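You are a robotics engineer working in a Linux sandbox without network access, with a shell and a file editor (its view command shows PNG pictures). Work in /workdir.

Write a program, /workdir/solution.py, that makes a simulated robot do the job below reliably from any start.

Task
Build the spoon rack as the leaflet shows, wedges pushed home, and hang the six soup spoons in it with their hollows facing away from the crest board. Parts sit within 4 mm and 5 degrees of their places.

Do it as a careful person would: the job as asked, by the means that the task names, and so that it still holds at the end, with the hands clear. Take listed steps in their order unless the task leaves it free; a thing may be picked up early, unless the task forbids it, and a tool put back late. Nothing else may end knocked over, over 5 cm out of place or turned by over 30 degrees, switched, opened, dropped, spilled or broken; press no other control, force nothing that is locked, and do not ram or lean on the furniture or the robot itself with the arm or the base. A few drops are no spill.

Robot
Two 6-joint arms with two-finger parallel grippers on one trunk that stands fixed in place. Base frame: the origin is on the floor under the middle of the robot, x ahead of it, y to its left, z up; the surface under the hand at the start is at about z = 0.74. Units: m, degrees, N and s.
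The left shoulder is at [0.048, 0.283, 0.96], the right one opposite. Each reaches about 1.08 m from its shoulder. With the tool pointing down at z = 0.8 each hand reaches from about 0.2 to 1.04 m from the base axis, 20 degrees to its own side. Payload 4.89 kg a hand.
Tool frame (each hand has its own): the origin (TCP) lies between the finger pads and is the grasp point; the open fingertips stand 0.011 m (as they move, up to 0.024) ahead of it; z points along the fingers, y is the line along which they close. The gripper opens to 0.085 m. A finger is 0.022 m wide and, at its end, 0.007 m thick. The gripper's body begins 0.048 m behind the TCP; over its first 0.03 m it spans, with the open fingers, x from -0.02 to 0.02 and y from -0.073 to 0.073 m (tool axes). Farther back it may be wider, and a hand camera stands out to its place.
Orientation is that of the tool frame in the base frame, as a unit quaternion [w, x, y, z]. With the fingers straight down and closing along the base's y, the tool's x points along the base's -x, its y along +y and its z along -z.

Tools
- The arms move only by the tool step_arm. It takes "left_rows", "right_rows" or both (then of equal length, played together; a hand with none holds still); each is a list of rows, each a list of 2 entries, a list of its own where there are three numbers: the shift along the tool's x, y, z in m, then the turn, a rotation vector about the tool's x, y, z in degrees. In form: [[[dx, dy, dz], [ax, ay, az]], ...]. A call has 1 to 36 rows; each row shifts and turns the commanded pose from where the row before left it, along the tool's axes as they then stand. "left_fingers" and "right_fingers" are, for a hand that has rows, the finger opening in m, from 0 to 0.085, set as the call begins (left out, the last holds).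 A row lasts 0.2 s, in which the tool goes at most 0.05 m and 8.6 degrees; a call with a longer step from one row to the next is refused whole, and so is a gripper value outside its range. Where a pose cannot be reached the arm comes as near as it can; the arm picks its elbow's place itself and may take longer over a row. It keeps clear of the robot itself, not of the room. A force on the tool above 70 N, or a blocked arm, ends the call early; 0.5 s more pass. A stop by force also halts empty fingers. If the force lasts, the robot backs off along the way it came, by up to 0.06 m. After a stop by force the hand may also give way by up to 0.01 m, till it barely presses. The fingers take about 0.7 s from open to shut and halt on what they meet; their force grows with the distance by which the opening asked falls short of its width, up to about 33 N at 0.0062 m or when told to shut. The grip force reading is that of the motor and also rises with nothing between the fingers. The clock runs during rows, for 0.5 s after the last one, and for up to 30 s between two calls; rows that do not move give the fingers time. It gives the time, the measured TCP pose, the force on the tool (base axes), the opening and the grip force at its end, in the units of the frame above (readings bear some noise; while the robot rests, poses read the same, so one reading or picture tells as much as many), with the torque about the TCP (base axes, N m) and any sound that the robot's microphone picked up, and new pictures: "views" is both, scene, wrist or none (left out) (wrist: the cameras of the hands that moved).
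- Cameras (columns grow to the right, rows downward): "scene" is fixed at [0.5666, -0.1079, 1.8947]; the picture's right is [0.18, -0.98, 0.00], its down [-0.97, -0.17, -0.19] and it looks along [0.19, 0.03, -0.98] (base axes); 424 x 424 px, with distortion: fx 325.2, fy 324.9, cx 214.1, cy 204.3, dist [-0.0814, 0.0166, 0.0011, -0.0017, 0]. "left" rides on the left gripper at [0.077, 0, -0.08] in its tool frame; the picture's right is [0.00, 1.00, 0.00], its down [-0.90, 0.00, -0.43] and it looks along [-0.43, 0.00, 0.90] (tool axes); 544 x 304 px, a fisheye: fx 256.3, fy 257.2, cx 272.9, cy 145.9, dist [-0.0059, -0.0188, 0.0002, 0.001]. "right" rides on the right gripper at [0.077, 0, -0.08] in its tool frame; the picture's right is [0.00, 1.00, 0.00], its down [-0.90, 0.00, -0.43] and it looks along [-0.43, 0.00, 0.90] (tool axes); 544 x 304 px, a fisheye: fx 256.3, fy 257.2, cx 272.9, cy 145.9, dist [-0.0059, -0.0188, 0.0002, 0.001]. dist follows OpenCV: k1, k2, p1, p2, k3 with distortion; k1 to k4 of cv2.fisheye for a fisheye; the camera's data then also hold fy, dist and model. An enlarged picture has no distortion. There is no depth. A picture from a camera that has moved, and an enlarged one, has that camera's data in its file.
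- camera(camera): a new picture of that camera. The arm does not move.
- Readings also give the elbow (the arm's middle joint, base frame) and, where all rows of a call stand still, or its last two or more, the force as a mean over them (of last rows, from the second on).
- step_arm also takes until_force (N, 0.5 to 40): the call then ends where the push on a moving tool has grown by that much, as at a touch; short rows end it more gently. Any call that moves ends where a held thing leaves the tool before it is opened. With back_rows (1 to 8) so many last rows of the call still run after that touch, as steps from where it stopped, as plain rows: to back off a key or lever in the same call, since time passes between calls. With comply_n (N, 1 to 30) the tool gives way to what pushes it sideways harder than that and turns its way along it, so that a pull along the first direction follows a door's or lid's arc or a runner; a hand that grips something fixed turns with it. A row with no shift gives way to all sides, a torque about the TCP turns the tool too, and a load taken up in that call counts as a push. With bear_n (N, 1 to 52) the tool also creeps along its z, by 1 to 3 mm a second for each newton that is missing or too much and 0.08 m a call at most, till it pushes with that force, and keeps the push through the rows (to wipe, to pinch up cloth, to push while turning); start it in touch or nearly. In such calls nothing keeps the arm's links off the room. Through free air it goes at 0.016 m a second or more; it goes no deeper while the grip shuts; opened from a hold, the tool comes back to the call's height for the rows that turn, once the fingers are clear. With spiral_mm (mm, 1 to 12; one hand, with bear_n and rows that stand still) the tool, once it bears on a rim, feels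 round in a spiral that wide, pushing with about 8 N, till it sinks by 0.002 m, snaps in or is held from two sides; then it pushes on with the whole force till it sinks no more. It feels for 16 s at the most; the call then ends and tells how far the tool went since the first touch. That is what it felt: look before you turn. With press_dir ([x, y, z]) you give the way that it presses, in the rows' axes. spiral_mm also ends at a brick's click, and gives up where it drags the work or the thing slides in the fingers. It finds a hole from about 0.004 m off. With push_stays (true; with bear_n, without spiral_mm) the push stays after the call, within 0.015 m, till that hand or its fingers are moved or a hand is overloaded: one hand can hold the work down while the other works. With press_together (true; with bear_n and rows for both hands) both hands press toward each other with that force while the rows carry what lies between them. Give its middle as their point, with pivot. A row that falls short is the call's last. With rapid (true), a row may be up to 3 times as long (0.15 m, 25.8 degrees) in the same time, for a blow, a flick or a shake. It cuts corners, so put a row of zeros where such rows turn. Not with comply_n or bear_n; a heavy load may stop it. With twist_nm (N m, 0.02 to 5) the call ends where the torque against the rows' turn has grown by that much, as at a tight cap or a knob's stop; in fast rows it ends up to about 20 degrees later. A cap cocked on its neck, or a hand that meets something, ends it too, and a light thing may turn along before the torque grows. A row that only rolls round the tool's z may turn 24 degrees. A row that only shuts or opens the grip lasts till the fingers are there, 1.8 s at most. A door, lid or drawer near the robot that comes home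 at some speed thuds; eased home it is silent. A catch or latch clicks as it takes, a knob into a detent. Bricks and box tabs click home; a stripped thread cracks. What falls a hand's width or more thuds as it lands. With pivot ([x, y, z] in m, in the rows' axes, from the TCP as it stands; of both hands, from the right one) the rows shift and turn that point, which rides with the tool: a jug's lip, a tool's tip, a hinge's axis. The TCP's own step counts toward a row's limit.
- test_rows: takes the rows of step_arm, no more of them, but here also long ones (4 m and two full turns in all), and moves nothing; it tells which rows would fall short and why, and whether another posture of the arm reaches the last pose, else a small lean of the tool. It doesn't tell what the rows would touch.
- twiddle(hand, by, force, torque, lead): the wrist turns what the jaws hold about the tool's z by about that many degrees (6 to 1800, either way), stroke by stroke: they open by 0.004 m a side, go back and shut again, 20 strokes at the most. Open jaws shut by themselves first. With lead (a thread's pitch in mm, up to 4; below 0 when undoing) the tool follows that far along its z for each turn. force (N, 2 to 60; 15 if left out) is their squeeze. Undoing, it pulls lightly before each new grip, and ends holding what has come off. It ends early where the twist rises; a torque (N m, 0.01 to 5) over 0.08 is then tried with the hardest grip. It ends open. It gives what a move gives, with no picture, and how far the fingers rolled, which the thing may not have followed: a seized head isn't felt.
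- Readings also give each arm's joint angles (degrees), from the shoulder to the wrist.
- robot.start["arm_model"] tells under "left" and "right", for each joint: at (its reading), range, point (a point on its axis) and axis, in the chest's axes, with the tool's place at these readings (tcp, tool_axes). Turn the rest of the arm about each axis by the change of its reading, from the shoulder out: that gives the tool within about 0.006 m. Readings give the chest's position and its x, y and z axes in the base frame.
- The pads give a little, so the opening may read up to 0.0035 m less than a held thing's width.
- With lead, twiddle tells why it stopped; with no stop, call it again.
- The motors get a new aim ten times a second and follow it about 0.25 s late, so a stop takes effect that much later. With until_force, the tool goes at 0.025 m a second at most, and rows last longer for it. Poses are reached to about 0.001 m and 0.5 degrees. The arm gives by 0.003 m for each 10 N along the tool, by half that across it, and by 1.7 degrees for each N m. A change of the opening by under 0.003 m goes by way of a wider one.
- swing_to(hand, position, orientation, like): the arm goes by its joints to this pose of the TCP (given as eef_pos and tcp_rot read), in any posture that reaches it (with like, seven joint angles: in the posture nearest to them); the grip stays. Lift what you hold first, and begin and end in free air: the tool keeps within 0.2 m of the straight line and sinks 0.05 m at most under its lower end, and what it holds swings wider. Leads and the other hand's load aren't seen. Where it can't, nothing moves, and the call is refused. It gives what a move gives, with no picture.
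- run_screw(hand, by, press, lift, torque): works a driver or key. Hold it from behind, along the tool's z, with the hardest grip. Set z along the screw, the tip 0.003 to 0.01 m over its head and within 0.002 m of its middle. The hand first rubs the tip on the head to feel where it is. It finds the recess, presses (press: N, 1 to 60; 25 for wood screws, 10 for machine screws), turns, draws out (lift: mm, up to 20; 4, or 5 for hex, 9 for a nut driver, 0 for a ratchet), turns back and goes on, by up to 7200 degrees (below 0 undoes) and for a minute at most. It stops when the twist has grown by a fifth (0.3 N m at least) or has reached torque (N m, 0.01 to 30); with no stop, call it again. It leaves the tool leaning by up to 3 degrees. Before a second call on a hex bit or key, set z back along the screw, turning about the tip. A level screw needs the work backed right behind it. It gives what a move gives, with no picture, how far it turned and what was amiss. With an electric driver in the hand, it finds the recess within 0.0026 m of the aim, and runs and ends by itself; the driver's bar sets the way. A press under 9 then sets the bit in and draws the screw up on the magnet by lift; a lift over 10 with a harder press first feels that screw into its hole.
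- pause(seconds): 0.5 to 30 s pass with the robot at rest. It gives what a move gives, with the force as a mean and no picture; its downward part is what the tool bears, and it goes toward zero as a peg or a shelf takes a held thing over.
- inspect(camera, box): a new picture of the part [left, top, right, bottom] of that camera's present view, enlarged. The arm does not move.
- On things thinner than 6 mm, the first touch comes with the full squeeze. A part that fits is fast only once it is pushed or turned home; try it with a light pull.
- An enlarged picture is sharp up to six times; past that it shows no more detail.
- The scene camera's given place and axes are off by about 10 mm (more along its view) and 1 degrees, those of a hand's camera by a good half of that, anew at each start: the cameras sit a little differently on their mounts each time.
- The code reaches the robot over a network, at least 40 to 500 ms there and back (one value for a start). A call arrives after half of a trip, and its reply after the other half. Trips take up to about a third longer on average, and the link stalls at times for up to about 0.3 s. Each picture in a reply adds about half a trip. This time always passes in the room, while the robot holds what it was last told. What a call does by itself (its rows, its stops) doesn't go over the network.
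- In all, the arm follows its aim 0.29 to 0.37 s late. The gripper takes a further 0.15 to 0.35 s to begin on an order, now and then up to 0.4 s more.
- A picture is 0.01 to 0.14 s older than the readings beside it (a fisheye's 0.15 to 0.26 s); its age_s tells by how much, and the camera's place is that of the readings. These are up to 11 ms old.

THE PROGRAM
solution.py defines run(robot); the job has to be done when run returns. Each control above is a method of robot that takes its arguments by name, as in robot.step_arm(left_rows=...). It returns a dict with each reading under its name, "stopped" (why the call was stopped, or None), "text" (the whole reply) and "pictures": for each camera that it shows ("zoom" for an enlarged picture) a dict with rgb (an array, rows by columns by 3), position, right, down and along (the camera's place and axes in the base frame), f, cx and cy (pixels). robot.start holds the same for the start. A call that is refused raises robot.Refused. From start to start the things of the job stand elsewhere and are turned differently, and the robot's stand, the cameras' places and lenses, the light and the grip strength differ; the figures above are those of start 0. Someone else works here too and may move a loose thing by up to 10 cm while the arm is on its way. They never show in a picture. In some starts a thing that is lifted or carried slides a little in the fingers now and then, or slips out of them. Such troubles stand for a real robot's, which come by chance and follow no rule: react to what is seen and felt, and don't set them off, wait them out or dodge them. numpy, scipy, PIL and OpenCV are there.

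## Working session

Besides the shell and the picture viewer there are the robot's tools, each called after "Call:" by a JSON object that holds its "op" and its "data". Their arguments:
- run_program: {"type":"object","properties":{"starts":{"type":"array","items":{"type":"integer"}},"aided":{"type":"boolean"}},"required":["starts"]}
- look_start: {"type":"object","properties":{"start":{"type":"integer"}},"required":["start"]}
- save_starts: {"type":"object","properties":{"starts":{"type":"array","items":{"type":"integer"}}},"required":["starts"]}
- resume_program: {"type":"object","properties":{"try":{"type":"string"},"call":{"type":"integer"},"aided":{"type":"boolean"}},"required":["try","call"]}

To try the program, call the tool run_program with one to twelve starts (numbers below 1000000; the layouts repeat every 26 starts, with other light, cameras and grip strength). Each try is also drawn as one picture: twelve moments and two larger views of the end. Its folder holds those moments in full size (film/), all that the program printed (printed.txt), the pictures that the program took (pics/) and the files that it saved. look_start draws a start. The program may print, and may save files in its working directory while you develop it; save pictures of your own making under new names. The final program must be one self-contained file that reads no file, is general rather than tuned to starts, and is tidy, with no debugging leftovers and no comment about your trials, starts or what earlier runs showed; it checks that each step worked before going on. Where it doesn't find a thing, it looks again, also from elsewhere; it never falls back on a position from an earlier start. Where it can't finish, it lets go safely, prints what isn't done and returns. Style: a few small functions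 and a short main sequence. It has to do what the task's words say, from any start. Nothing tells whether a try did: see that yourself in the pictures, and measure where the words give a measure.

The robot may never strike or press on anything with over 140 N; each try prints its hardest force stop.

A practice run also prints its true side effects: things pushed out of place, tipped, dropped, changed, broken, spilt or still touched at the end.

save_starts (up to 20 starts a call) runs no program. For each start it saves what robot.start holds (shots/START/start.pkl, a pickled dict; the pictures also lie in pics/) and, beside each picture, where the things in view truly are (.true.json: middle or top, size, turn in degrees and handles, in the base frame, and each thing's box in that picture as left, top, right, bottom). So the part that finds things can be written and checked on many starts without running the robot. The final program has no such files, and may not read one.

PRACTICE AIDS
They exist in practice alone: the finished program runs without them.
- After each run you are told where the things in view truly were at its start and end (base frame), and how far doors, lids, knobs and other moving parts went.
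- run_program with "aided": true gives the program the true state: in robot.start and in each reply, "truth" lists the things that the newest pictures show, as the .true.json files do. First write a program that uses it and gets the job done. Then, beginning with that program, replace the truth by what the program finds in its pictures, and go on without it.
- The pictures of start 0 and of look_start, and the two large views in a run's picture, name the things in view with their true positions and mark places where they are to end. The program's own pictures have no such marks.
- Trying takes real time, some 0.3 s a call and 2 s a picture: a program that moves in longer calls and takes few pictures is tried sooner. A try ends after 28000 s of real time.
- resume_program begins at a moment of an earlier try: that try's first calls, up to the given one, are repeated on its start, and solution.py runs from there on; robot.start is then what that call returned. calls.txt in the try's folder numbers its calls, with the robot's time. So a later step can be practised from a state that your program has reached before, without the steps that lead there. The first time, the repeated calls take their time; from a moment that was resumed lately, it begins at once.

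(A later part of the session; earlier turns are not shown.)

Call:
{"op": "run_program", "data": {"starts": [2,3,5,6,7,8,11,13,16,19,24,25], "aided": true}}

```text
start 2: the program ran to its end; ended at 167 s after 51 calls; force stops 0; side effects: none; picture: runs/018_start2/film.png
truly, at the start (base frame, m): rack foot middle [1.012, -0.03, 0.751], turned -178.0 degrees; rack side middle [0.895, 0.104, 0.852], turned -85.0 degrees; rack side middle [0.888, 0.184, 0.852], turned -85.0 degrees; rack shelf middle [0.681, -0.157, 0.76], turned -90.0 degrees; wedge middle [0.884, -0.176, 0.746], turned 32.0 degrees; wedge middle [0.735, 0.167, 0.746], turned 77.0 degrees; rack shelf middle [0.756, -0.157, 0.76], turned -90.0 degrees; wedge middle [0.852, 0.347, 0.746], turned 117.0 degrees; wedge middle [0.722, 0.1, 0.746], turned -18.0 degrees; crest board middle [0.879, 0.264, 0.791], turned 5.0 degrees; short cherry soup spoon middle [0.933, -0.414, 0.76], turned 180.0 degrees; short cherry soup spoon middle [0.919, -0.61, 0.746], turned -17.0 degrees; short cherry soup spoon middle [0.901, -0.51, 0.76], turned -6.0 degrees; long ash soup spoon middle [0.887, -0.205, 0.746], turned -139.0 degrees; long ash soup spoon middle [0.74, -0.436, 0.76], turned 3.0 degrees; long ash soup spoon middle [0.725, -0.574, 0.751], turned 90.0 degrees
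truly, at the end (base frame, m): rack foot middle [1.012, -0.03, 0.751], turned -178.0 degrees; rack side middle [0.895, 0.104, 0.852], turned -85.0 degrees; rack side middle [0.888, 0.184, 0.852], turned -85.0 degrees; rack shelf middle [0.681, -0.157, 0.76], turned -90.0 degrees; wedge middle [0.884, -0.176, 0.746], turned 32.0 degrees; wedge middle [0.735, 0.167, 0.746], turned 77.0 degrees; rack shelf middle [0.756, -0.157, 0.76], turned -90.0 degrees; wedge middle [0.852, 0.347, 0.746], turned 117.0 degrees; wedge middle [0.722, 0.1, 0.746], turned -18.0 degrees; crest board middle [0.879, 0.264, 0.791], turned 5.0 degrees; short cherry soup spoon middle [0.933, -0.414, 0.76], turned 180.0 degrees; short cherry soup spoon middle [0.919, -0.61, 0.746], turned -17.0 degrees; short cherry soup spoon middle [0.901, -0.51, 0.76], turned -6.0 degrees; long ash soup spoon middle [0.887, -0.205, 0.746], turned -139.0 degrees; long ash soup spoon middle [0.74, -0.436, 0.76], turned 3.0 degrees; long ash soup spoon middle [0.725, -0.574, 0.751], turned 90.0 degrees
giving up: the stand was not found
not in the rack: a side, a side, the lower shelf, the upper shelf, a wedge, a wedge, a wedge, a wedge, the crest board, a long spoon, a long spoon, a long spoon, a short spoon, a short spoon, a short spoon

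start 3: the program ran to its end; ended at 2918 s after 1095 calls; force stops 0; side effects: rack short rest was pushed out of place; picture: runs/018_start3/film.png
truly, at the start (base frame, m): rack foot middle [0.844, -0.026, 0.751], turned -89.0 degrees; rack side middle [0.813, 0.168, 0.852], turned -105.0 degrees; rack side middle [0.833, 0.246, 0.852], turned -105.0 degrees; rack shelf middle [0.627, -0.044, 0.76], turned 97.0 degrees; wedge middle [0.709, 0.423, 0.746], turned 4.0 degrees; wedge middle [1.065, 0.081, 0.746], turned 69.0 degrees; rack shelf middle [0.714, -0.051, 0.76], turned -94.0 degrees; wedge middle [0.618, 0.263, 0.746], turned -69.0 degrees; wedge middle [0.715, 0.156, 0.746], turned -82.0 degrees; crest board middle [0.851, 0.324, 0.791], turned -15.0 degrees; short cherry soup spoon middle [0.902, -0.198, 0.746], turned 9.0 degrees; short cherry soup spoon middle [0.959, -0.311, 0.746], turned -81.0 degrees; short cherry soup spoon middle [0.729, -0.325, 0.755], turned -9.0 degrees; long ash soup spoon middle [0.676, -0.232, 0.759], turned 0.0 degrees; long ash soup spoon middle [0.818, -0.506, 0.746], turned -164.0 degrees; long ash soup spoon middle [0.708, -0.418, 0.76], turned 0.0 degrees
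truly, at the end (base frame, m): rack foot middle [0.844, -0.066, 0.751], turned -85.0 degrees; rack side middle [0.854, -0.165, 0.847], turned -85.0 degrees; rack side middle [0.838, 0.034, 0.847], turned -85.0 degrees; rack shelf middle [0.859, -0.064, 0.906], turned -85.0 degrees; wedge middle [0.85, 0.034, 0.918], turned 94.0 degrees; wedge middle [1.065, 0.081, 0.746], turned 69.0 degrees; rack shelf middle [0.805, -0.068, 0.856], turned 95.0 degrees; wedge middle [0.812, -0.169, 0.868], turned -86.0 degrees; wedge middle [0.796, 0.031, 0.868], turned 94.0 degrees; crest board middle [0.9, -0.061, 0.956], turned -85.0 degrees; short cherry soup spoon middle [0.808, -0.123, 0.861], turned -15.0 degrees; short cherry soup spoon middle [1.011, -0.305, 0.746], turned -83.0 degrees; short cherry soup spoon middle [0.803, -0.069, 0.86], turned 17.0 degrees; long ash soup spoon middle [0.859, -0.064, 0.906], turned 148.0 degrees; long ash soup spoon middle [0.853, -0.009, 0.907], turned 2.0 degrees; long ash soup spoon middle [0.862, -0.119, 0.906], turned -171.0 degrees
the rack is built and the spoons hang in it

start 5: the program ran to its end; ended at 898 s after 312 calls; force stops 0; side effects: rack shelf0 on the floor; picture: runs/018_start5/film.png
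truly, at the start (base frame, m): rack foot middle [0.866, -0.054, 0.751], turned 89.0 degrees; rack side middle [0.906, 0.123, 0.852], turned -91.0 degrees; rack side middle [0.907, 0.203, 0.852], turned -91.0 degrees; rack shelf middle [0.649, 0.002, 0.76], turned 99.0 degrees; wedge middle [0.697, 0.313, 0.746], turned -93.0 degrees; wedge middle [0.847, 0.463, 0.746], turned -180.0 degrees; rack shelf middle [0.741, -0.042, 0.76], turned -92.0 degrees; wedge middle [0.754, 0.168, 0.746], turned 46.0 degrees; wedge middle [0.697, 0.395, 0.746], turned 144.0 degrees; crest board middle [0.906, 0.283, 0.791], turned -1.0 degrees; short cherry soup spoon middle [0.858, -0.282, 0.758], turned -120.0 degrees; short cherry soup spoon middle [0.967, -0.407, 0.746], turned 87.0 degrees; short cherry soup spoon middle [0.841, -0.482, 0.758], turned 87.0 degrees; long ash soup spoon middle [0.694, -0.254, 0.76], turned 4.0 degrees; long ash soup spoon middle [0.699, -0.332, 0.76], turned 4.0 degrees; long ash soup spoon middle [0.675, -0.479, 0.75], turned 80.0 degrees
truly, at the end (base frame, m): rack foot middle [0.768, -0.234, 0.751], turned 92.0 degrees; rack side middle [0.757, -0.334, 0.852], turned -88.0 degrees; rack side middle [0.766, -0.134, 0.847], turned -88.0 degrees; rack shelf middle [0.318, 0.095, 0.006], turned -45.0 degrees; wedge middle [0.697, 0.313, 0.746], turned -93.0 degrees; wedge middle [0.847, 0.463, 0.746], turned -180.0 degrees; rack shelf middle [0.863, -0.305, 0.765], turned 179.0 degrees; wedge middle [0.754, 0.168, 0.746], turned 46.0 degrees; wedge middle [0.697, 0.395, 0.746], turned 144.0 degrees; crest board middle [0.911, 0.273, 0.791], turned -8.0 degrees; short cherry soup spoon middle [0.796, -0.426, 0.757], turned -97.0 degrees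; short cherry soup spoon middle [0.967, -0.407, 0.746], turned 87.0 degrees; short cherry soup spoon middle [0.864, -0.539, 0.756], turned 80.0 degrees; long ash soup spoon middle [0.599, -0.29, 0.76], turned 0.0 degrees; long ash soup spoon middle [0.611, -0.362, 0.76], turned 6.0 degrees; long ash soup spoon middle [0.639, -0.502, 0.75], turned 106.0 degrees
giving up: the shelf is not where it was
not in the rack: the lower shelf, the upper shelf, a wedge, a wedge, a wedge, a wedge, the crest board, a long spoon, a long spoon, a long spoon, a short spoon, a short spoon, a short spoon

start 6: the program ran to its end; ended at 761 s after 358 calls; force stops 0; side effects: none; picture: runs/018_start6/film.png
truly, at the start (base frame, m): rack foot middle [0.895, -0.024, 0.751], turned -86.0 degrees; rack side middle [0.889, 0.17, 0.852], turned -105.0 degrees; rack side middle [0.909, 0.247, 0.852], turned -105.0 degrees; rack shelf middle [0.676, -0.044, 0.76], turned -89.0 degrees; wedge middle [0.698, 0.28, 0.746], turned -42.0 degrees; wedge middle [0.782, 0.181, 0.746], turned 88.0 degrees; rack shelf middle [0.751, -0.042, 0.76], turned -89.0 degrees; wedge middle [0.78, 0.446, 0.746], turned -158.0 degrees; wedge middle [0.746, 0.357, 0.746], turned 152.0 degrees; crest board middle [0.927, 0.325, 0.791], turned -15.0 degrees; short cherry soup spoon middle [0.872, -0.318, 0.746], turned -90.0 degrees; short cherry soup spoon middle [0.913, -0.198, 0.746], turned 177.0 degrees; short cherry soup spoon middle [0.963, -0.456, 0.76], turned -4.0 degrees; long ash soup spoon middle [0.72, -0.251, 0.759], turned -21.0 degrees; long ash soup spoon middle [0.673, -0.417, 0.746], turned 95.0 degrees; long ash soup spoon middle [0.808, -0.485, 0.756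], turned 70.0 degrees
truly, at the end (base frame, m): rack foot middle [0.873, -0.012, 0.751], turned -86.0 degrees; rack side middle [0.889, 0.17, 0.852], turned -105.0 degrees; rack side middle [0.894, 0.251, 0.852], turned -105.0 degrees; rack shelf middle [0.676, -0.044, 0.76], turned -89.0 degrees; wedge middle [0.698, 0.28, 0.746], turned -42.0 degrees; wedge middle [0.782, 0.181, 0.746], turned 88.0 degrees; rack shelf middle [0.751, -0.042, 0.76], turned -89.0 degrees; wedge middle [0.78, 0.446, 0.746], turned -158.0 degrees; wedge middle [0.746, 0.357, 0.746], turned 152.0 degrees; crest board middle [0.927, 0.325, 0.791], turned -15.0 degrees; short cherry soup spoon middle [0.872, -0.318, 0.746], turned -90.0 degrees; short cherry soup spoon middle [0.913, -0.198, 0.746], turned 177.0 degrees; short cherry soup spoon middle [0.963, -0.456, 0.76], turned -4.0 degrees; long ash soup spoon middle [0.72, -0.251, 0.759], turned -21.0 degrees; long ash soup spoon middle [0.673, -0.417, 0.746], turned 95.0 degrees; long ash soup spoon middle [0.808, -0.485, 0.756], turned 70.0 degrees
giving up: a side did not go in
not in the rack: a side, a side, the lower shelf, the upper shelf, a wedge, a wedge, a wedge, a wedge, the crest board, a long spoon, a long spoon, a long spoon, a short spoon, a short spoon, a short spoon

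start 7: the program ran to its end; ended at 2174 s after 799 calls; force stops 0; side effects: none; picture: runs/018_start7/film.png
truly, at the start (base frame, m): rack foot middle [0.945, -0.023, 0.751], turned -87.0 degrees; rack side middle [0.887, 0.18, 0.852], turned -90.0 degrees; rack side middle [0.887, 0.26, 0.852], turned -90.0 degrees; rack shelf middle [0.689, -0.052, 0.76], turned -94.0 degrees; wedge middle [0.82, 0.05, 0.746], turned -95.0 degrees; wedge middle [1.066, 0.082, 0.746], turned 54.0 degrees; rack shelf middle [0.764, -0.058, 0.76], turned -94.0 degrees; wedge middle [0.773, 0.228, 0.746], turned -76.0 degrees; wedge middle [0.927, 0.412, 0.746], turned -24.0 degrees; crest board middle [0.885, 0.34, 0.791], turned 0.0 degrees; short cherry soup spoon middle [0.926, -0.242, 0.76], turned 1.0 degrees; short cherry soup spoon middle [0.797, -0.52, 0.746], turned 153.0 degrees; short cherry soup spoon middle [0.937, -0.346, 0.76], turned 9.0 degrees; long ash soup spoon middle [0.742, -0.26, 0.76], turned 0.0 degrees; long ash soup spoon middle [0.743, -0.338, 0.76], turned 0.0 degrees; long ash soup spoon middle [0.743, -0.416, 0.76], turned 0.0 degrees
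truly, at the end (base frame, m): rack foot middle [0.891, -0.06, 0.751], turned -85.0 degrees; rack side middle [0.901, -0.16, 0.847], turned -85.0 degrees; rack side middle [0.885, 0.039, 0.847], turned -85.0 degrees; rack shelf middle [0.905, -0.06, 0.906], turned 95.0 degrees; wedge middle [0.86, -0.163, 0.868], turned -86.0 degrees; wedge middle [0.897, 0.04, 0.918], turned 96.0 degrees; rack shelf middle [0.851, -0.064, 0.856], turned 94.0 degrees; wedge middle [0.843, 0.036, 0.868], turned 96.0 degrees; wedge middle [0.913, -0.159, 0.918], turned -86.0 degrees; crest board middle [0.947, -0.056, 0.956], turned -85.0 degrees; short cherry soup spoon middle [0.849, -0.064, 0.86], turned -14.0 degrees; short cherry soup spoon middle [0.847, -0.009, 0.86], turned 0.0 degrees; short cherry soup spoon middle [0.854, -0.119, 0.861], turned -4.0 degrees; long ash soup spoon middle [0.908, -0.115, 0.906], turned -178.0 degrees; long ash soup spoon middle [0.904, -0.06, 0.906], turned -92.0 degrees; long ash soup spoon middle [0.899, -0.005, 0.906], turned -179.0 degrees
the rack is built and the spoons hang in it

start 8: the program ran to its end; ended at 140 s after 42 calls; force stops 0; side effects: none; picture: runs/018_start8/film.png
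truly, at the start (base frame, m): rack foot middle [0.855, -0.03, 0.751], turned -90.0 degrees; rack side middle [0.874, 0.152, 0.852], turned -81.0 degrees; rack side middle [0.861, 0.231, 0.852], turned -81.0 degrees; rack shelf middle [0.655, -0.047, 0.76], turned -88.0 degrees; wedge middle [0.667, 0.115, 0.746], turned 15.0 degrees; wedge middle [0.776, 0.432, 0.746], turned 6.0 degrees; rack shelf middle [0.722, -0.006, 0.76], turned 96.0 degrees; wedge middle [0.892, 0.435, 0.746], turned 97.0 degrees; wedge middle [0.632, 0.188, 0.746], turned 35.0 degrees; crest board middle [0.847, 0.309, 0.791], turned 9.0 degrees; short cherry soup spoon middle [0.889, -0.225, 0.761], turned -142.0 degrees; short cherry soup spoon middle [0.834, -0.505, 0.746], turned 32.0 degrees; short cherry soup spoon middle [0.882, -0.399, 0.76], turned 0.0 degrees; long ash soup spoon middle [0.684, -0.238, 0.76], turned 1.0 degrees; long ash soup spoon middle [0.685, -0.316, 0.76], turned 1.0 degrees; long ash soup spoon middle [0.662, -0.417, 0.758], turned 165.0 degrees
truly, at the end (base frame, m): rack foot middle [0.855, -0.03, 0.751], turned -90.0 degrees; rack side middle [0.874, 0.152, 0.852], turned -81.0 degrees; rack side middle [0.861, 0.231, 0.852], turned -81.0 degrees; rack shelf middle [0.655, -0.047, 0.76], turned -88.0 degrees; wedge middle [0.667, 0.115, 0.746], turned 15.0 degrees; wedge middle [0.776, 0.432, 0.746], turned 6.0 degrees; rack shelf middle [0.722, -0.006, 0.76], turned 96.0 degrees; wedge middle [0.892, 0.435, 0.746], turned 97.0 degrees; wedge middle [0.632, 0.188, 0.746], turned 35.0 degrees; crest board middle [0.847, 0.309, 0.791], turned 9.0 degrees; short cherry soup spoon middle [0.889, -0.225, 0.761], turned -142.0 degrees; short cherry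 soup spoon middle [0.834, -0.505, 0.746], turned 32.0 degrees; short cherry soup spoon middle [0.882, -0.399, 0.76], turned 0.0 degrees; long ash soup spoon middle [0.684, -0.238, 0.76], turned 1.0 degrees; long ash soup spoon middle [0.685, -0.316, 0.76], turned 1.0 degrees; long ash soup spoon middle [0.662, -0.417, 0.758], turned 165.0 degrees
giving up: the left arm was stopped: out of reach
not in the rack: a side, a side, the lower shelf, the upper shelf, a wedge, a wedge, a wedge, a wedge, the crest board, a long spoon, a long spoon, a long spoon, a short spoon, a short spoon, a short spoon

start 11: the program ran to its end; ended at 85 s after 26 calls; force stops 0; side effects: none; picture: runs/018_start11/film.png
truly, at the start (base frame, m): rack foot middle [0.859, -0.027, 0.751], turned -91.0 degrees; rack side middle [0.759, 0.17, 0.852], turned -102.0 degrees; rack side middle [0.776, 0.248, 0.852], turned -102.0 degrees; rack shelf middle [0.657, -0.026, 0.76], turned -91.0 degrees; wedge middle [0.617, 0.295, 0.746], turned 68.0 degrees; wedge middle [0.681, 0.437, 0.746], turned 3.0 degrees; rack shelf middle [0.732, -0.028, 0.76], turned -91.0 degrees; wedge middle [0.648, 0.222, 0.746], turned -78.0 degrees; wedge middle [0.993, 0.228, 0.746], turned 100.0 degrees; crest board middle [0.791, 0.327, 0.791], turned -12.0 degrees; short cherry soup spoon middle [0.904, -0.26, 0.757], turned 57.0 degrees; short cherry soup spoon middle [0.916, -0.357, 0.76], turned 12.0 degrees; short cherry soup spoon middle [0.955, -0.473, 0.751], turned 103.0 degrees; long ash soup spoon middle [0.708, -0.225, 0.76], turned -13.0 degrees; long ash soup spoon middle [0.703, -0.33, 0.76], turned 155.0 degrees; long ash soup spoon middle [0.734, -0.487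, 0.746], turned 13.0 degrees
truly, at the end (base frame, m): rack foot middle [0.859, -0.027, 0.751], turned -91.0 degrees; rack side middle [0.759, 0.17, 0.852], turned -102.0 degrees; rack side middle [0.776, 0.248, 0.852], turned -102.0 degrees; rack shelf middle [0.657, -0.026, 0.76], turned -91.0 degrees; wedge middle [0.617, 0.295, 0.746], turned 68.0 degrees; wedge middle [0.681, 0.437, 0.746], turned 3.0 degrees; rack shelf middle [0.732, -0.028, 0.76], turned -91.0 degrees; wedge middle [0.648, 0.222, 0.746], turned -78.0 degrees; wedge middle [0.993, 0.228, 0.746], turned 100.0 degrees; crest board middle [0.791, 0.327, 0.791], turned -12.0 degrees; short cherry soup spoon middle [0.904, -0.26, 0.757], turned 57.0 degrees; short cherry soup spoon middle [0.916, -0.357, 0.76], turned 12.0 degrees; short cherry soup spoon middle [0.955, -0.473, 0.751], turned 103.0 degrees; long ash soup spoon middle [0.708, -0.225, 0.76], turned -13.0 degrees; long ash soup spoon middle [0.703, -0.33, 0.76], turned 155.0 degrees; long ash soup spoon middle [0.734, -0.487, 0.746], turned 13.0 degrees
giving up: the left arm was stopped: out of reach
not in the rack: a side, a side, the lower shelf, the upper shelf, a wedge, a wedge, a wedge, a wedge, the crest board, a long spoon, a long spoon, a long spoon, a short spoon, a short spoon, a short spoon

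start 13: the program ran to its end; ended at 656 s after 244 calls; force stops 0; side effects: none; picture: runs/018_start13/film.png
truly, at the start (base frame, m): rack foot middle [0.664, -0.565, 0.751], turned -134.0 degrees; rack side middle [0.799, -0.372, 0.852], turned -132.0 degrees; rack side middle [0.852, -0.312, 0.852], turned -132.0 degrees; rack shelf middle [0.535, -0.381, 0.76], turned 48.0 degrees; wedge middle [0.778, -0.467, 0.746], turned -46.0 degrees; wedge middle [0.947, -0.58, 0.746], turned -21.0 degrees; rack shelf middle [0.54, -0.473, 0.76], turned -136.0 degrees; wedge middle [0.974, -0.184, 0.746], turned 98.0 degrees; wedge middle [0.697, -0.329, 0.746], turned -134.0 degrees; crest board middle [0.904, -0.251, 0.791], turned -42.0 degrees; short cherry soup spoon middle [0.538, -0.749, 0.75], turned 41.0 degrees; short cherry soup spoon middle [0.423, -0.824, 0.76], turned -49.0 degrees; short cherry soup spoon middle [0.328, -0.876, 0.755], turned 39.0 degrees; long ash soup spoon middle [0.407, -0.605, 0.76], turned -43.0 degrees; long ash soup spoon middle [0.354, -0.662, 0.76], turned -43.0 degrees; long ash soup spoon middle [0.272, -0.732, 0.758], turned 156.0 degrees
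truly, at the end (base frame, m): rack foot middle [0.664, -0.565, 0.751], turned -134.0 degrees; rack side middle [0.671, -0.561, 0.767], turned 167.0 degrees; rack side middle [0.596, -0.638, 0.847], turned -134.0 degrees; rack shelf middle [0.535, -0.381, 0.76], turned 48.0 degrees; wedge middle [0.75, -0.166, 0.746], turned 70.0 degrees; wedge middle [0.947, -0.58, 0.746], turned -21.0 degrees; rack shelf middle [0.542, -0.471, 0.76], turned -136.0 degrees; wedge middle [0.974, -0.184, 0.746], turned 98.0 degrees; wedge middle [0.697, -0.329, 0.746], turned -134.0 degrees; crest board middle [0.904, -0.251, 0.791], turned -42.0 degrees; short cherry soup spoon middle [0.538, -0.749, 0.75], turned 41.0 degrees; short cherry soup spoon middle [0.423, -0.824, 0.76], turned -49.0 degrees; short cherry soup spoon middle [0.328, -0.876, 0.755], turned 39.0 degrees; long ash soup spoon middle [0.407, -0.605, 0.76], turned -43.0 degrees; long ash soup spoon middle [0.354, -0.662, 0.76], turned -43.0 degrees; long ash soup spoon middle [0.272, -0.732, 0.758], turned 156.0 degrees
giving up: the rack is not where it was
not in the rack: the lower shelf, the upper shelf, a wedge, a wedge, a wedge, a wedge, the crest board, a long spoon, a long spoon, a long spoon, a short spoon, a short spoon, a short spoon

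start 16: the program ran to its end; ended at 1700 s after 618 calls; force stops 0; side effects: none; picture: runs/018_start16/film.png
truly, at the start (base frame, m): rack foot middle [0.596, 0.615, 0.751], turned -34.0 degrees; rack side middle [0.452, 0.763, 0.852], turned -50.0 degrees; rack side middle [0.401, 0.825, 0.852], turned -50.0 degrees; rack shelf middle [0.453, 0.432, 0.76], turned -51.0 degrees; wedge middle [0.291, 0.971, 0.746], turned 101.0 degrees; wedge middle [0.293, 0.613, 0.746], turned -51.0 degrees; rack shelf middle [0.511, 0.486, 0.76], turned -47.0 degrees; wedge middle [0.319, 0.714, 0.746], turned 44.0 degrees; wedge middle [0.124, 0.866, 0.746], turned 21.0 degrees; crest board middle [0.348, 0.885, 0.791], turned 40.0 degrees; short cherry soup spoon middle [0.813, 0.45, 0.76], turned 46.0 degrees; short cherry soup spoon middle [0.87, 0.396, 0.76], turned 46.0 degrees; short cherry soup spoon middle [0.919, 0.309, 0.76], turned -9.0 degrees; long ash soup spoon middle [0.66, 0.358, 0.76], turned 46.0 degrees; long ash soup spoon middle [0.716, 0.303, 0.76], turned 46.0 degrees; long ash soup spoon middle [0.828, 0.162, 0.746], turned -123.0 degrees
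truly, at the end (base frame, m): rack foot middle [0.596, 0.614, 0.751], turned -34.0 degrees; rack side middle [0.515, 0.672, 0.847], turned -34.0 degrees; rack side middle [0.681, 0.56, 0.847], turned -34.0 degrees; rack shelf middle [0.605, 0.626, 0.906], turned 146.0 degrees; wedge middle [0.687, 0.57, 0.918], turned -34.0 degrees; wedge middle [0.522, 0.681, 0.918], turned 143.0 degrees; rack shelf middle [0.574, 0.582, 0.856], turned 146.0 degrees; wedge middle [0.487, 0.64, 0.868], turned 144.0 degrees; wedge middle [0.664, 0.521, 0.868], turned -32.0 degrees; crest board middle [0.628, 0.661, 0.956], turned -34.0 degrees; short cherry soup spoon middle [0.62, 0.551, 0.861], turned 54.0 degrees; short cherry soup spoon middle [0.574, 0.581, 0.861], turned 54.0 degrees; short cherry soup spoon middle [0.529, 0.613, 0.861], turned 56.0 degrees; long ash soup spoon middle [0.649, 0.593, 0.906], turned 136.0 degrees; long ash soup spoon middle [0.604, 0.624, 0.906], turned 128.0 degrees; long ash soup spoon middle [0.559, 0.656, 0.906], turned 153.0 degrees
the rack is built and the spoons hang in it

start 19: the program ran to its end; ended at 117 s after 51 calls; force stops 0; side effects: none; picture: runs/018_start19/film.png
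truly, at the start (base frame, m): rack foot middle [0.871, -0.041, 0.751], turned -95.0 degrees; rack side middle [0.837, 0.18, 0.852], turned -90.0 degrees; rack side middle [0.837, 0.26, 0.852], turned -90.0 degrees; rack shelf middle [0.653, -0.055, 0.76], turned -85.0 degrees; wedge middle [0.668, 0.328, 0.746], turned 76.0 degrees; wedge middle [0.716, 0.444, 0.746], turned -80.0 degrees; rack shelf middle [0.728, -0.049, 0.76], turned -85.0 degrees; wedge middle [0.874, 0.433, 0.746], turned 68.0 degrees; wedge middle [0.999, 0.192, 0.746], turned 85.0 degrees; crest board middle [0.835, 0.34, 0.791], turned 0.0 degrees; short cherry soup spoon middle [0.92, -0.265, 0.76], turned 0.0 degrees; short cherry soup spoon middle [0.921, -0.343, 0.76], turned 0.0 degrees; short cherry soup spoon middle [0.905, -0.456, 0.757], turned -162.0 degrees; long ash soup spoon middle [0.713, -0.271, 0.76], turned -2.0 degrees; long ash soup spoon middle [0.699, -0.375, 0.76], turned -167.0 degrees; long ash soup spoon middle [0.671, -0.469, 0.746], turned -12.0 degrees
truly, at the end (base frame, m): rack foot middle [0.871, -0.041, 0.751], turned -95.0 degrees; rack side middle [0.837, 0.18, 0.852], turned -90.0 degrees; rack side middle [0.837, 0.26, 0.852], turned -90.0 degrees; rack shelf middle [0.653, -0.055, 0.76], turned -85.0 degrees; wedge middle [0.668, 0.328, 0.746], turned 76.0 degrees; wedge middle [0.716, 0.444, 0.746], turned -80.0 degrees; rack shelf middle [0.728, -0.049, 0.76], turned -85.0 degrees; wedge middle [0.874, 0.433, 0.746], turned 68.0 degrees; wedge middle [0.999, 0.192, 0.746], turned 85.0 degrees; crest board middle [0.835, 0.34, 0.791], turned 0.0 degrees; short cherry soup spoon middle [0.92, -0.265, 0.76], turned 0.0 degrees; short cherry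 soup spoon middle [0.921, -0.343, 0.76], turned 0.0 degrees; short cherry soup spoon middle [0.905, -0.456, 0.757], turned -162.0 degrees; long ash soup spoon middle [0.713, -0.271, 0.76], turned -2.0 degrees; long ash soup spoon middle [0.699, -0.375, 0.76], turned -167.0 degrees; long ash soup spoon middle [0.671, -0.469, 0.746], turned -12.0 degrees
giving up: the foot was not found
not in the rack: a side, a side, the lower shelf, the upper shelf, a wedge, a wedge, a wedge, a wedge, the crest board, a long spoon, a long spoon, a long spoon, a short spoon, a short spoon, a short spoon

start 24: the program ran to its end; ended at 665 s after 214 calls; force stops 0; side effects: rack shelf1 on the floor; picture: runs/018_start24/film.png
truly, at the start (base frame, m): rack foot middle [0.869, -0.019, 0.751], turned -92.0 degrees; rack side middle [0.957, 0.169, 0.852], turned -87.0 degrees; rack side middle [0.952, 0.249, 0.852], turned -87.0 degrees; rack shelf middle [0.662, -0.058, 0.76], turned -95.0 degrees; wedge middle [0.726, 0.165, 0.746], turned -44.0 degrees; wedge middle [0.762, 0.476, 0.746], turned 80.0 degrees; rack shelf middle [0.737, -0.064, 0.76], turned -95.0 degrees; wedge middle [0.662, 0.146, 0.746], turned 62.0 degrees; wedge middle [0.767, 0.317, 0.746], turned -45.0 degrees; crest board middle [0.945, 0.329, 0.791], turned 3.0 degrees; short cherry soup spoon middle [0.923, -0.222, 0.757], turned 18.0 degrees; short cherry soup spoon middle [0.914, -0.328, 0.76], turned -5.0 degrees; short cherry soup spoon middle [0.936, -0.499, 0.746], turned 172.0 degrees; long ash soup spoon middle [0.708, -0.262, 0.76], turned 0.0 degrees; long ash soup spoon middle [0.698, -0.501, 0.746], turned -177.0 degrees; long ash soup spoon middle [0.7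, -0.379, 0.76], turned 160.0 degrees
truly, at the end (base frame, m): rack foot middle [0.866, -0.021, 0.751], turned -85.0 degrees; rack side middle [0.86, 0.078, 0.847], turned -85.0 degrees; rack side middle [0.878, -0.121, 0.847], turned -85.0 degrees; rack shelf middle [0.827, -0.025, 0.856], turned 95.0 degrees; wedge middle [0.726, 0.165, 0.746], turned -44.0 degrees; wedge middle [0.762, 0.476, 0.746], turned 80.0 degrees; rack shelf middle [0.391, 0.178, 0.006], turned -44.0 degrees; wedge middle [0.658, 0.148, 0.746], turned 65.0 degrees; wedge middle [0.767, 0.317, 0.746], turned -45.0 degrees; crest board middle [0.945, 0.329, 0.791], turned 3.0 degrees; short cherry soup spoon middle [0.923, -0.222, 0.757], turned 18.0 degrees; short cherry soup spoon middle [0.914, -0.328, 0.76], turned -5.0 degrees; short cherry soup spoon middle [0.936, -0.499, 0.746], turned 172.0 degrees; long ash soup spoon middle [0.708, -0.262, 0.76], turned 0.0 degrees; long ash soup spoon middle [0.698, -0.501, 0.746], turned -177.0 degrees; long ash soup spoon middle [0.7, -0.379, 0.76], turned 160.0 degrees
giving up: the upper shelf was not found
not in the rack: the upper shelf, a wedge, a wedge, a wedge, a wedge, the crest board, a long spoon, a long spoon, a long spoon, a short spoon, a short spoon, a short spoon

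start 25: the program ran to its end; ended at 1530 s after 551 calls; force stops 0; side effects: none; picture: runs/018_start25/film.png
truly, at the start (base frame, m): rack foot middle [0.875, -0.021, 0.751], turned 90.0 degrees; rack side middle [0.912, 0.179, 0.852], turned -76.0 degrees; rack side middle [0.892, 0.256, 0.852], turned -76.0 degrees; rack shelf middle [0.648, -0.011, 0.76], turned -97.0 degrees; wedge middle [0.647, 0.116, 0.746], turned -53.0 degrees; wedge middle [0.747, 0.154, 0.746], turned -161.0 degrees; rack shelf middle [0.723, -0.019, 0.76], turned -97.0 degrees; wedge middle [0.751, 0.225, 0.746], turned -52.0 degrees; wedge middle [0.64, 0.188, 0.746], turned 140.0 degrees; crest board middle [0.871, 0.334, 0.791], turned 14.0 degrees; short cherry soup spoon middle [0.874, -0.238, 0.757], turned -65.0 degrees; short cherry soup spoon middle [0.892, -0.344, 0.76], turned -2.0 degrees; short cherry soup spoon middle [0.886, -0.477, 0.75], turned 102.0 degrees; long ash soup spoon middle [0.669, -0.221, 0.748], turned -5.0 degrees; long ash soup spoon middle [0.713, -0.347, 0.76], turned 3.0 degrees; long ash soup spoon middle [0.778, -0.474, 0.757], turned -105.0 degrees
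truly, at the end (base frame, m): rack foot middle [0.861, -0.012, 0.751], turned 93.0 degrees; rack side middle [0.858, 0.088, 0.847], turned -87.0 degrees; rack side middle [0.867, -0.112, 0.847], turned -87.0 degrees; rack shelf middle [0.874, -0.011, 0.906], turned 93.0 degrees; wedge middle [0.87, 0.087, 0.918], turned 93.0 degrees; wedge middle [0.816, 0.085, 0.868], turned 93.0 degrees; rack shelf middle [0.82, -0.014, 0.856], turned 93.0 degrees; wedge middle [0.879, -0.111, 0.918], turned -87.0 degrees; wedge middle [0.826, -0.121, 0.868], turned -84.0 degrees; crest board middle [0.916, -0.01, 0.956], turned -87.0 degrees; short cherry soup spoon middle [0.816, 0.041, 0.86], turned -19.0 degrees; short cherry soup spoon middle [0.822, -0.069, 0.861], turned -6.0 degrees; short cherry soup spoon middle [0.819, -0.014, 0.86], turned 3.0 degrees; long ash soup spoon middle [0.874, -0.067, 0.906], turned 141.0 degrees; long ash soup spoon middle [0.873, -0.012, 0.906], turned 169.0 degrees; long ash soup spoon middle [0.87, 0.044, 0.906], turned -132.0 degrees
the rack is built and the spoons hang in it
```

```bash
cd /workdir && python dev/sum.py 018; for s in 8 11 19 2; do echo "--- $s"; cut -c1-260 runs/018_start$s/log.txt | tail -6; done
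```

```text
2 t=167  end cpu58
    we [] sp []
3 t=2918 R10>R16> 0:R30 1:L10++++++++++[a side did not go in](rev) 1:++++++++++[a side did not go in](rev) 1:+++ 2:R0 3:R10(rev) 4:R30 5:L40[wedge slipped out of left hand](rev) 5:L30 6:L24>[wedge slipped out of left hand](rev) 6:R10++++[a wedge did not go in](rev) 6:R10++++[a wedge did not go in](rev) 6:[wedge slipped out of right hand][SKIPPED a wedge](rev) 7:L12>L10++++[a wedge did not go in](rev) 7:L10+ 8:L50 9:R0 10:R24>L0 11:R40t>L40+++++++ 12:R10 13:L30 14:R12t>[fingers did not get hold of short ](rev) 14:R12t>[fingers did not get hold of short ](rev) 14:R12t>[fingers did not get hold of short ](rev) 14:[no grip brings short nearer to its pla][SKIPPED a short ](rev)^ end cpu735
    we [(99.8, 0), (100.8, 0), (99.1, 0)] sp [(144, 1), (144, 1), (145, -17), (98, -6), (99, -9)]
5 t=898 R16> 0:R40[rack is not where it was](rev) 0:[rack is not where it was](rev)[right arm was stopped: stopped in row ](rev) 1:[no grip brings side nearer to its plac](rev) 1:L10+++ 2:R0[rack is not where it was](rev) 2:[shelf slipped out of right hand](rev) 2:R10++++++++++[lower shelf did not go in](rev) 2:[shelf is not where it was] end cpu411
    we [] sp []
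6 t=761 R16> 0:L30++++++++++[a side did not go in](rev) 0:++++++++++[a side did not go in](rev) 0:++++++++++[a side did not go in](rev) 0:++++++++++[a side did not go in] end cpu241
    we [] sp []
7 t=2174 R0>L0>R16>L16> 0:R50+ 1:L10+++++++++ 2:R0 3:R40(rev) 4:R40 5:L30[wedge slipped out of left hand](rev) 5:L0>L50^ 6:L0>R30 7:L40t>L20 8:L60 9:R0[long slipped out of right hand](rev) 9:R0++ 10:R30++ 11:R10>L40++ 12:L10++ 13:R0>L30++ 14:R40t>R30 end cpu419
    we [(99.9, 0), (99.8, 0), (100.5, 0), (99.1, 0)] sp [(144, 0), (144, 4), (144, 11), (98, -2), (99, -9), (98, -7)]
8 t=140 {reach} end cpu42
    we [] sp []
11 t=85 {reach} end cpu32
    we [] sp []
13 t=656 [no grip brings wedge nearer to its pla](rev)R0> 0:R0 1:R0++++ 2:R10+++[rack is not where it was](rev) 2:[rack is not where it was](rev) 2:[rack is not where it was](rev) 2:[rack is not where it was] end cpu275
    we [] sp []
16 t=1700  0:L0 1:L0 2:L0 3:L10(rev) 4:L50^ 5:L50 6:L10[wedge slipped out of left hand](rev) 6:L20[wedge slipped out of left hand](rev) 6:L0 7:L50 8:L0 9:L10 10:L30 11:L0>L40 12:L20 13:L30 14:L10>L30[wedge is not in its place](rev) 4:[a wedge was not found](rev) 4:[a wedge was not found](rev) 4:[a wedge was not found][SKIPPED a wedge](rev)^ end cpu529
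    we [(108.4, 0), (104.9, 0), (100.0, 179), (98.8, 0)] sp [(144, -1), (144, 0), (144, -1), (144, 0), (99, -11), (99, -14), (99, -15)]
19 t=117  end cpu22
    we [] sp []
24 t=664 L16> 0:L30 1:L20 2:R0[shelf slipped out of right hand](rev) 2:R0 3:[upper shelf was not found](rev) 3:[upper shelf was not found](rev) 3:[shelf is not where it was](rev) 3:[upper shelf was not found] end cpu260
    we [] sp []
25 t=1530 R16> 0:L30 1:L10 2:R0 3:L30(rev) 4:R50 5:L50 6:L0>R10 7:L30 8:L50 9:R0 10:L0b>L40 11:R12>L40 12:R20 13:R0>R30 14:R10>L30 end cpu376
    we [(107.0, 0), (99.2, 0), (99.8, 0), (98.4, 0)] sp [(144, 1), (144, 1), (144, 4), (98, -9), (99, -8), (98, -5)]
--- 8
     l #38 t126 n28   at [834.5 -25.  898.5] err [-1.  1.  0.] 0.3 F [ 0.  -0.4  0.8] w85.1   
     l #40 t131 n11   at [ 790.2 -111.9  854.3] err [0. 0. 0.] 0.0 F [-0.3  0.3 -0.1] w85.1  ["left hand out of reach, approached as far as the arm can: row 11 (row 11: the arm would meet the robot's body; short by 0.004 m and 2.0 degrees)"] 
 - finish  #40 cpu42
     l #41 t138 n26   at [ 479.4  506.1 1120.4] err [-4.  -3.6  3.6] 0.5 F [-0.1 -0.2  0.6] w85.1   
     r #42 t140 n1   at [ 471.2 -286.3 1116.4] err [-0.3 -0.3 -0.4] 0.3 F [-1.  -0.7  0.8] w85.3   
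end cpu42
--- 11
     l #22 t74 n27   at [840.1 -22.9 898.2] err [ 0.4  0.4 -0.3] 0.2 F [-0.4  0.7 -0.1] w85.2   
     l #24 t78 n11   at [ 795.5 -110.9  854.2] err [0. 0. 0.] 0.0 F [-0.7  0.8 -0.6] w85.2  ["left hand out of reach, approached as far as the arm can: row 11 (row 11: the arm would meet the robot's body; short by 0.004 m and 2.0 degrees)"] 
 - finish  #24 cpu31
     l #25 t84 n26   at [ 480.7  508.4 1113.7] err [-2.7 -1.3 -3.1] 0.2 F [0.3 0.5 0.3] w85.2   
     r #26 t85 n1   at [ 471.1 -286.3 1117.9] err [-0.4 -0.3  1.1] 0.4 F [-0.5  0.2  0.4] w85.1   
end cpu32
--- 19
     l #46 t105 n10   at [ 748.6  363.4 1064.7] err [-0.2  0.1  0. ] 0.3 F [ 0.  -1.3  0.1] w85.3   
     l #48 t108 n8   at [ 910.1  461.4 1056.3] err [-1.1  0.8 -1. ] 0.2 F [ 0.6 -0.6 -0.6] w85.3   
 - finish  #49 cpu22
     l #50 t116 n11   at [ 482.   509.8 1115.3] err [-1.4  0.1 -1.5] 0.5 F [-0.3 -0.1  0.1] w85.3   
     r #51 t117 n1   at [ 471.5 -286.2 1117.7] err [ 0.  -0.2  0.9] 0.2 F [-0.6  1.1  0. ] w85.1   
end cpu22
--- 2
     l #46 t140 n9   at [ 836.3  177.3 1058.4] err [-1.   0.6 -0.3] 0.3 F [-0.7  1.1  0.1] w85.1   
     l #48 t144 n12   at [1006.1  393.8 1063.6] err [-1.6  0.1 -1.1] 0.2 F [0.7 0.3 0.5] w85.1   
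 - finish  #49 cpu58
     l #50 t166 n17   at [ 482.8  509.5 1118. ] err [-0.6 -0.2  1.2] 0.2 F [-0.6 -0.6 -0.1] w85.1   
     r #51 t167 n1   at [ 492.7 -396.6 1116.7] err [ 0.6  0.5 -0.1] 0.2 F [0.1 0.  0. ] w85.3   
end cpu58
```

```bash
cd /workdir && grep -n -B14 -A3 "TROUBLE" runs/018_start24/log.txt | head -40 | cut -c1-250; grep -n "slip\|left the" runs/018_start24/calls.txt | head; echo; grep -n -B12 "slipped" runs/018_start5/log.txt | cut -c1-250
```

```text
125-   fit shelf [38] sup 0.84 seen 279 [-0.2 -0.2 -0.3  0.  -0.3  0.1] TRUE-belief [ 0.2 -0.   0.7] yaw -0.2 tilt 0/0 
126-   fit shelf [36, 37, 38] sup 0.83 seen 901 [-0.1 -0.1 -0.2 -0.2 -0.1  0.1] TRUE-belief [ 0.3 -0.1  0.6] yaw -0.2 tilt 0/0 
127-     r #117 t342 n3   at [736.9 -64.6 791.4] err [-0.4 -0.   1.7] 0.3 F [-0.7  0.2  0.2] w58.4   
128-     r #118 t343 n1   at [736.8 -64.6 789.7] err [-0.3 -0.5  1.1] 0.2 F [0.1 0.1 0.8] w58.4   
129-     r #119 t345 n5  {'until_force': 5} at [737.5 -63.9 774.8] err [0.3 0.2 0.2] 0.2 F [-0.1  0.   0.4] w57.9   
130-     r #120 t346 n1   at [737.8 -64.  776.1] err [1.5 0.1 0.5] 0.2 F [-0.8  0.2  0.7] w58.6   
131-     r #121 t348 n1   at [735.4 -64.3 776.1] err [-0.1 -0.2  0.7] 0.2 F [-0.6  0.   0.9] w58.6   
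132-     r #122 t349 n1   at [736.6 -64.5 774.8] err [ 0.4 -0.6 -0.5] 0.3 F [ 1.2  0.3 -0.7] w58.6   
133-     r #123 t350 n1   at [736.6 -64.5 776. ] err [ 0.4 -1.   0.1] 0.3 F [ 0.  -1.1 -0.1] w58.6   
134-     r #124 t352 n1 open 0.0  at [736.7 -64.4 776.1] err [ 0.5 -0.9  0.2] 0.3 F [0.1 0.6 0. ] w44.2   
135-     r #125 t354 n6   at [736.  -64.4 809.8] err [-0.2 -0.9 -0.1] 0.3 F [ 0.  -0.4 -1.3] w44.2   
136- - insert  #125 cpu116
137-     r #127 t363 n1 open 58.0  at [ 661.4   87.6 1004.2] err [ 0.5 -0.4 -1.7] 0.8 F [-1.1 -0.7 -0.4] w58.4   
138-     r #127 t363 n31   at [ 661.4   87.6 1004.2] err [ 0.5 -0.4 -1.7] 0.8 F [-1.1 -0.7 -0.4] w58.4   
139:!! TROUBLE the shelf slipped out of the right hand
140-== review  #127 cpu119
141-     r #128 t367 n12   at [ 840.7 -356.4 1050.4] err [ 5.4  3.2 -9.1] 0.9 F [-0.4  0.2 -0.1] w58.4   
142-     r #130 t370 n4   at [ 807.9 -283.2 1054.8] err [ 2.7  1.1 -3.9] 0.3 F [ 0.4 -0.5 -0.6] w58.4   
--
167-   fit shelf [49] sup 0.82 seen 200 [ 0.1 -0.2  0.2  0.1 -0.3  0.1] TRUE-belief [-0.4 -0.6  0.3] yaw -0.2 tilt 0/0 
168-   fit foot+ [49] sup 0.88 seen 217 [-0.2  0.2  0.   0.  -0.  -0. ] TRUE-belief [-0.8 -0.  -0.1] yaw -0.1 tilt 0/0 
169- - peck 0 0 #154 cpu159
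170-     r #155 t455 n3   at [824.5 -24.7 913.3] err [-1.6  0.6 -0.9] 0.3 F [ 0.2  0.1 -1.7] w44.1   
171-     r #156 t456 n1   at [827.  -24.4 914.6] err [-0.9  0.8 -0.5] 0.1 F [ 0.6 -0.7 -1. ] w44.1   
172-     r #157 t462 n24  {'until_force': 10} at [826.9 -24.8 872.4] err [-1.   0.4  4.3] 0.4 F [0.1 0.1 8.4] w44.1   
173-     r #158 t464 n1 open 54.0  at [826.9 -24.7 872.4] err [-1.   0.5  4.3] 0.4 F [ 0.1  0.9 -0.4] w54.3   
174-     r #159 t465 n4   at [827.  -25.9 906.9] err [-0.8 -0.2 -1.2] 0.2 F [-0.9  0.8  0.3] w54.3   
175- - verify shelf #160 cpu159
176-     r #161 t469 n7   at [849.8 -91.1 963.7] err [ 0.8  0.4 -1. ] 0.3 F [-0.6  0.  -0.5] w54.3   
177-   fit foot+ [50, 51] sup 0.80 seen 1079 [ 0.1 -0.3 -0.   0.  -0.  -0.1] TRUE-belief [-0.5  0.1 -0.1] yaw -0.1 tilt 0/0 
178-   fit shelf [50, 51] sup 0.87 seen 575 [-0.   0.  -0.5 -0.2 -0.3 -0.1] TRUE-belief [ 0.4 -0.4  0.4] yaw 0.0 tilt 0/0 
179-  TRUE rack: sh[  0.6 -39.2  94. ] y-180 t0
180-== fill 3 the upper shelf #162 cpu160
181:!! TROUBLE the upper shelf was not found
182-== review  #162 cpu160
183-     r #163 t475 n14   at [ 929.8 -365.  1054.2] err [-0.  -0.8 -0.9] 0.3 F [-0.6 -0.1  0.2] w53.7   
184-     r #165 t479 n6   at [ 819.5 -291.3 1057.6] err [0.4 0.5 0.3] 0.3 F [-0.3 -0.4  0.5] w53.7   
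185-     r #167 t482 n5   at [ 967.6 -141.3 1066.7] err [ 0.7 -0.2  2. ] 0.1 F [ 0.6 -0.4  0.2] w53.7   
186-     r #169 t486 n5   at [ 817.6    9.1 1056.4] err [-1.5  0.9 -0.9] 0.2 F [-0.5 -0.2 -0.3] w53.7   
187-     r #171 t489 n6   at [ 880.8  145.8 1045.3] err [-1.4 -1.6  0.6] 0.4 F [0.  0.2 0.2] w53.7   

208-     r #193 t582 n5   at [ 813.     7.  1058.2] err [-1.1 -1.2  0.9] 0.3 F [-0.2 -0.2 -2. ] w43.8   
209-     r #195 t585 n6   at [ 878.   147.5 1045.1] err [0.8 0.1 0.4] 0.2 F [-0.2 -0.2 -0.9] w43.8   
210-     r #197 t588 n4   at [ 775.1  211.1 1043.2] err [-0.1 -0.9  0.7] 0.1 F [-0.6  0.  -1.6] w43.8   
211-     r #199 t594 n16   at [ 472.6 -287.7 1117.4] err [ 1.1 -1.7  0.6] 0.1 F [-0.9  0.8 -1.2] w43.8   
212-     l #200 t596 n10   at [ 884.4  514.2 1046.2] err [-1.4 -0.7 -1.3] 0.4 F [ 0.6 -0.7 -0.6] w19.6   
213-  found sh[ 451 -288 1101] sh[ 842 -491  763] we[848 464 746] we[ 767 -412  746]
214-== build  #201 cpu320
215-== fill 2 the lower shelf #201 cpu320
216- - insert  #201 cpu320
217-     l #202 t630 n10   at [ 482.4  509.8 1116.2] err [-1.   0.1 -0.6] 0.4 F [ 0.4 -0.7  0.2] w19.6   
218-     r #204 t636 n1 open 58.0  at [ 804.3 -168.5  932.6] err [-0.1  0.7  0.4] 0.3 F [ 0.2 -0.3  0.1] w58.1   
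219-     r #204 t636 n13   at [ 804.3 -168.5  932.6] err [-0.1  0.7  0.4] 0.3 F [ 0.2 -0.3  0.1] w58.1   
220:!! TROUBLE the shelf slipped out of the right hand
```

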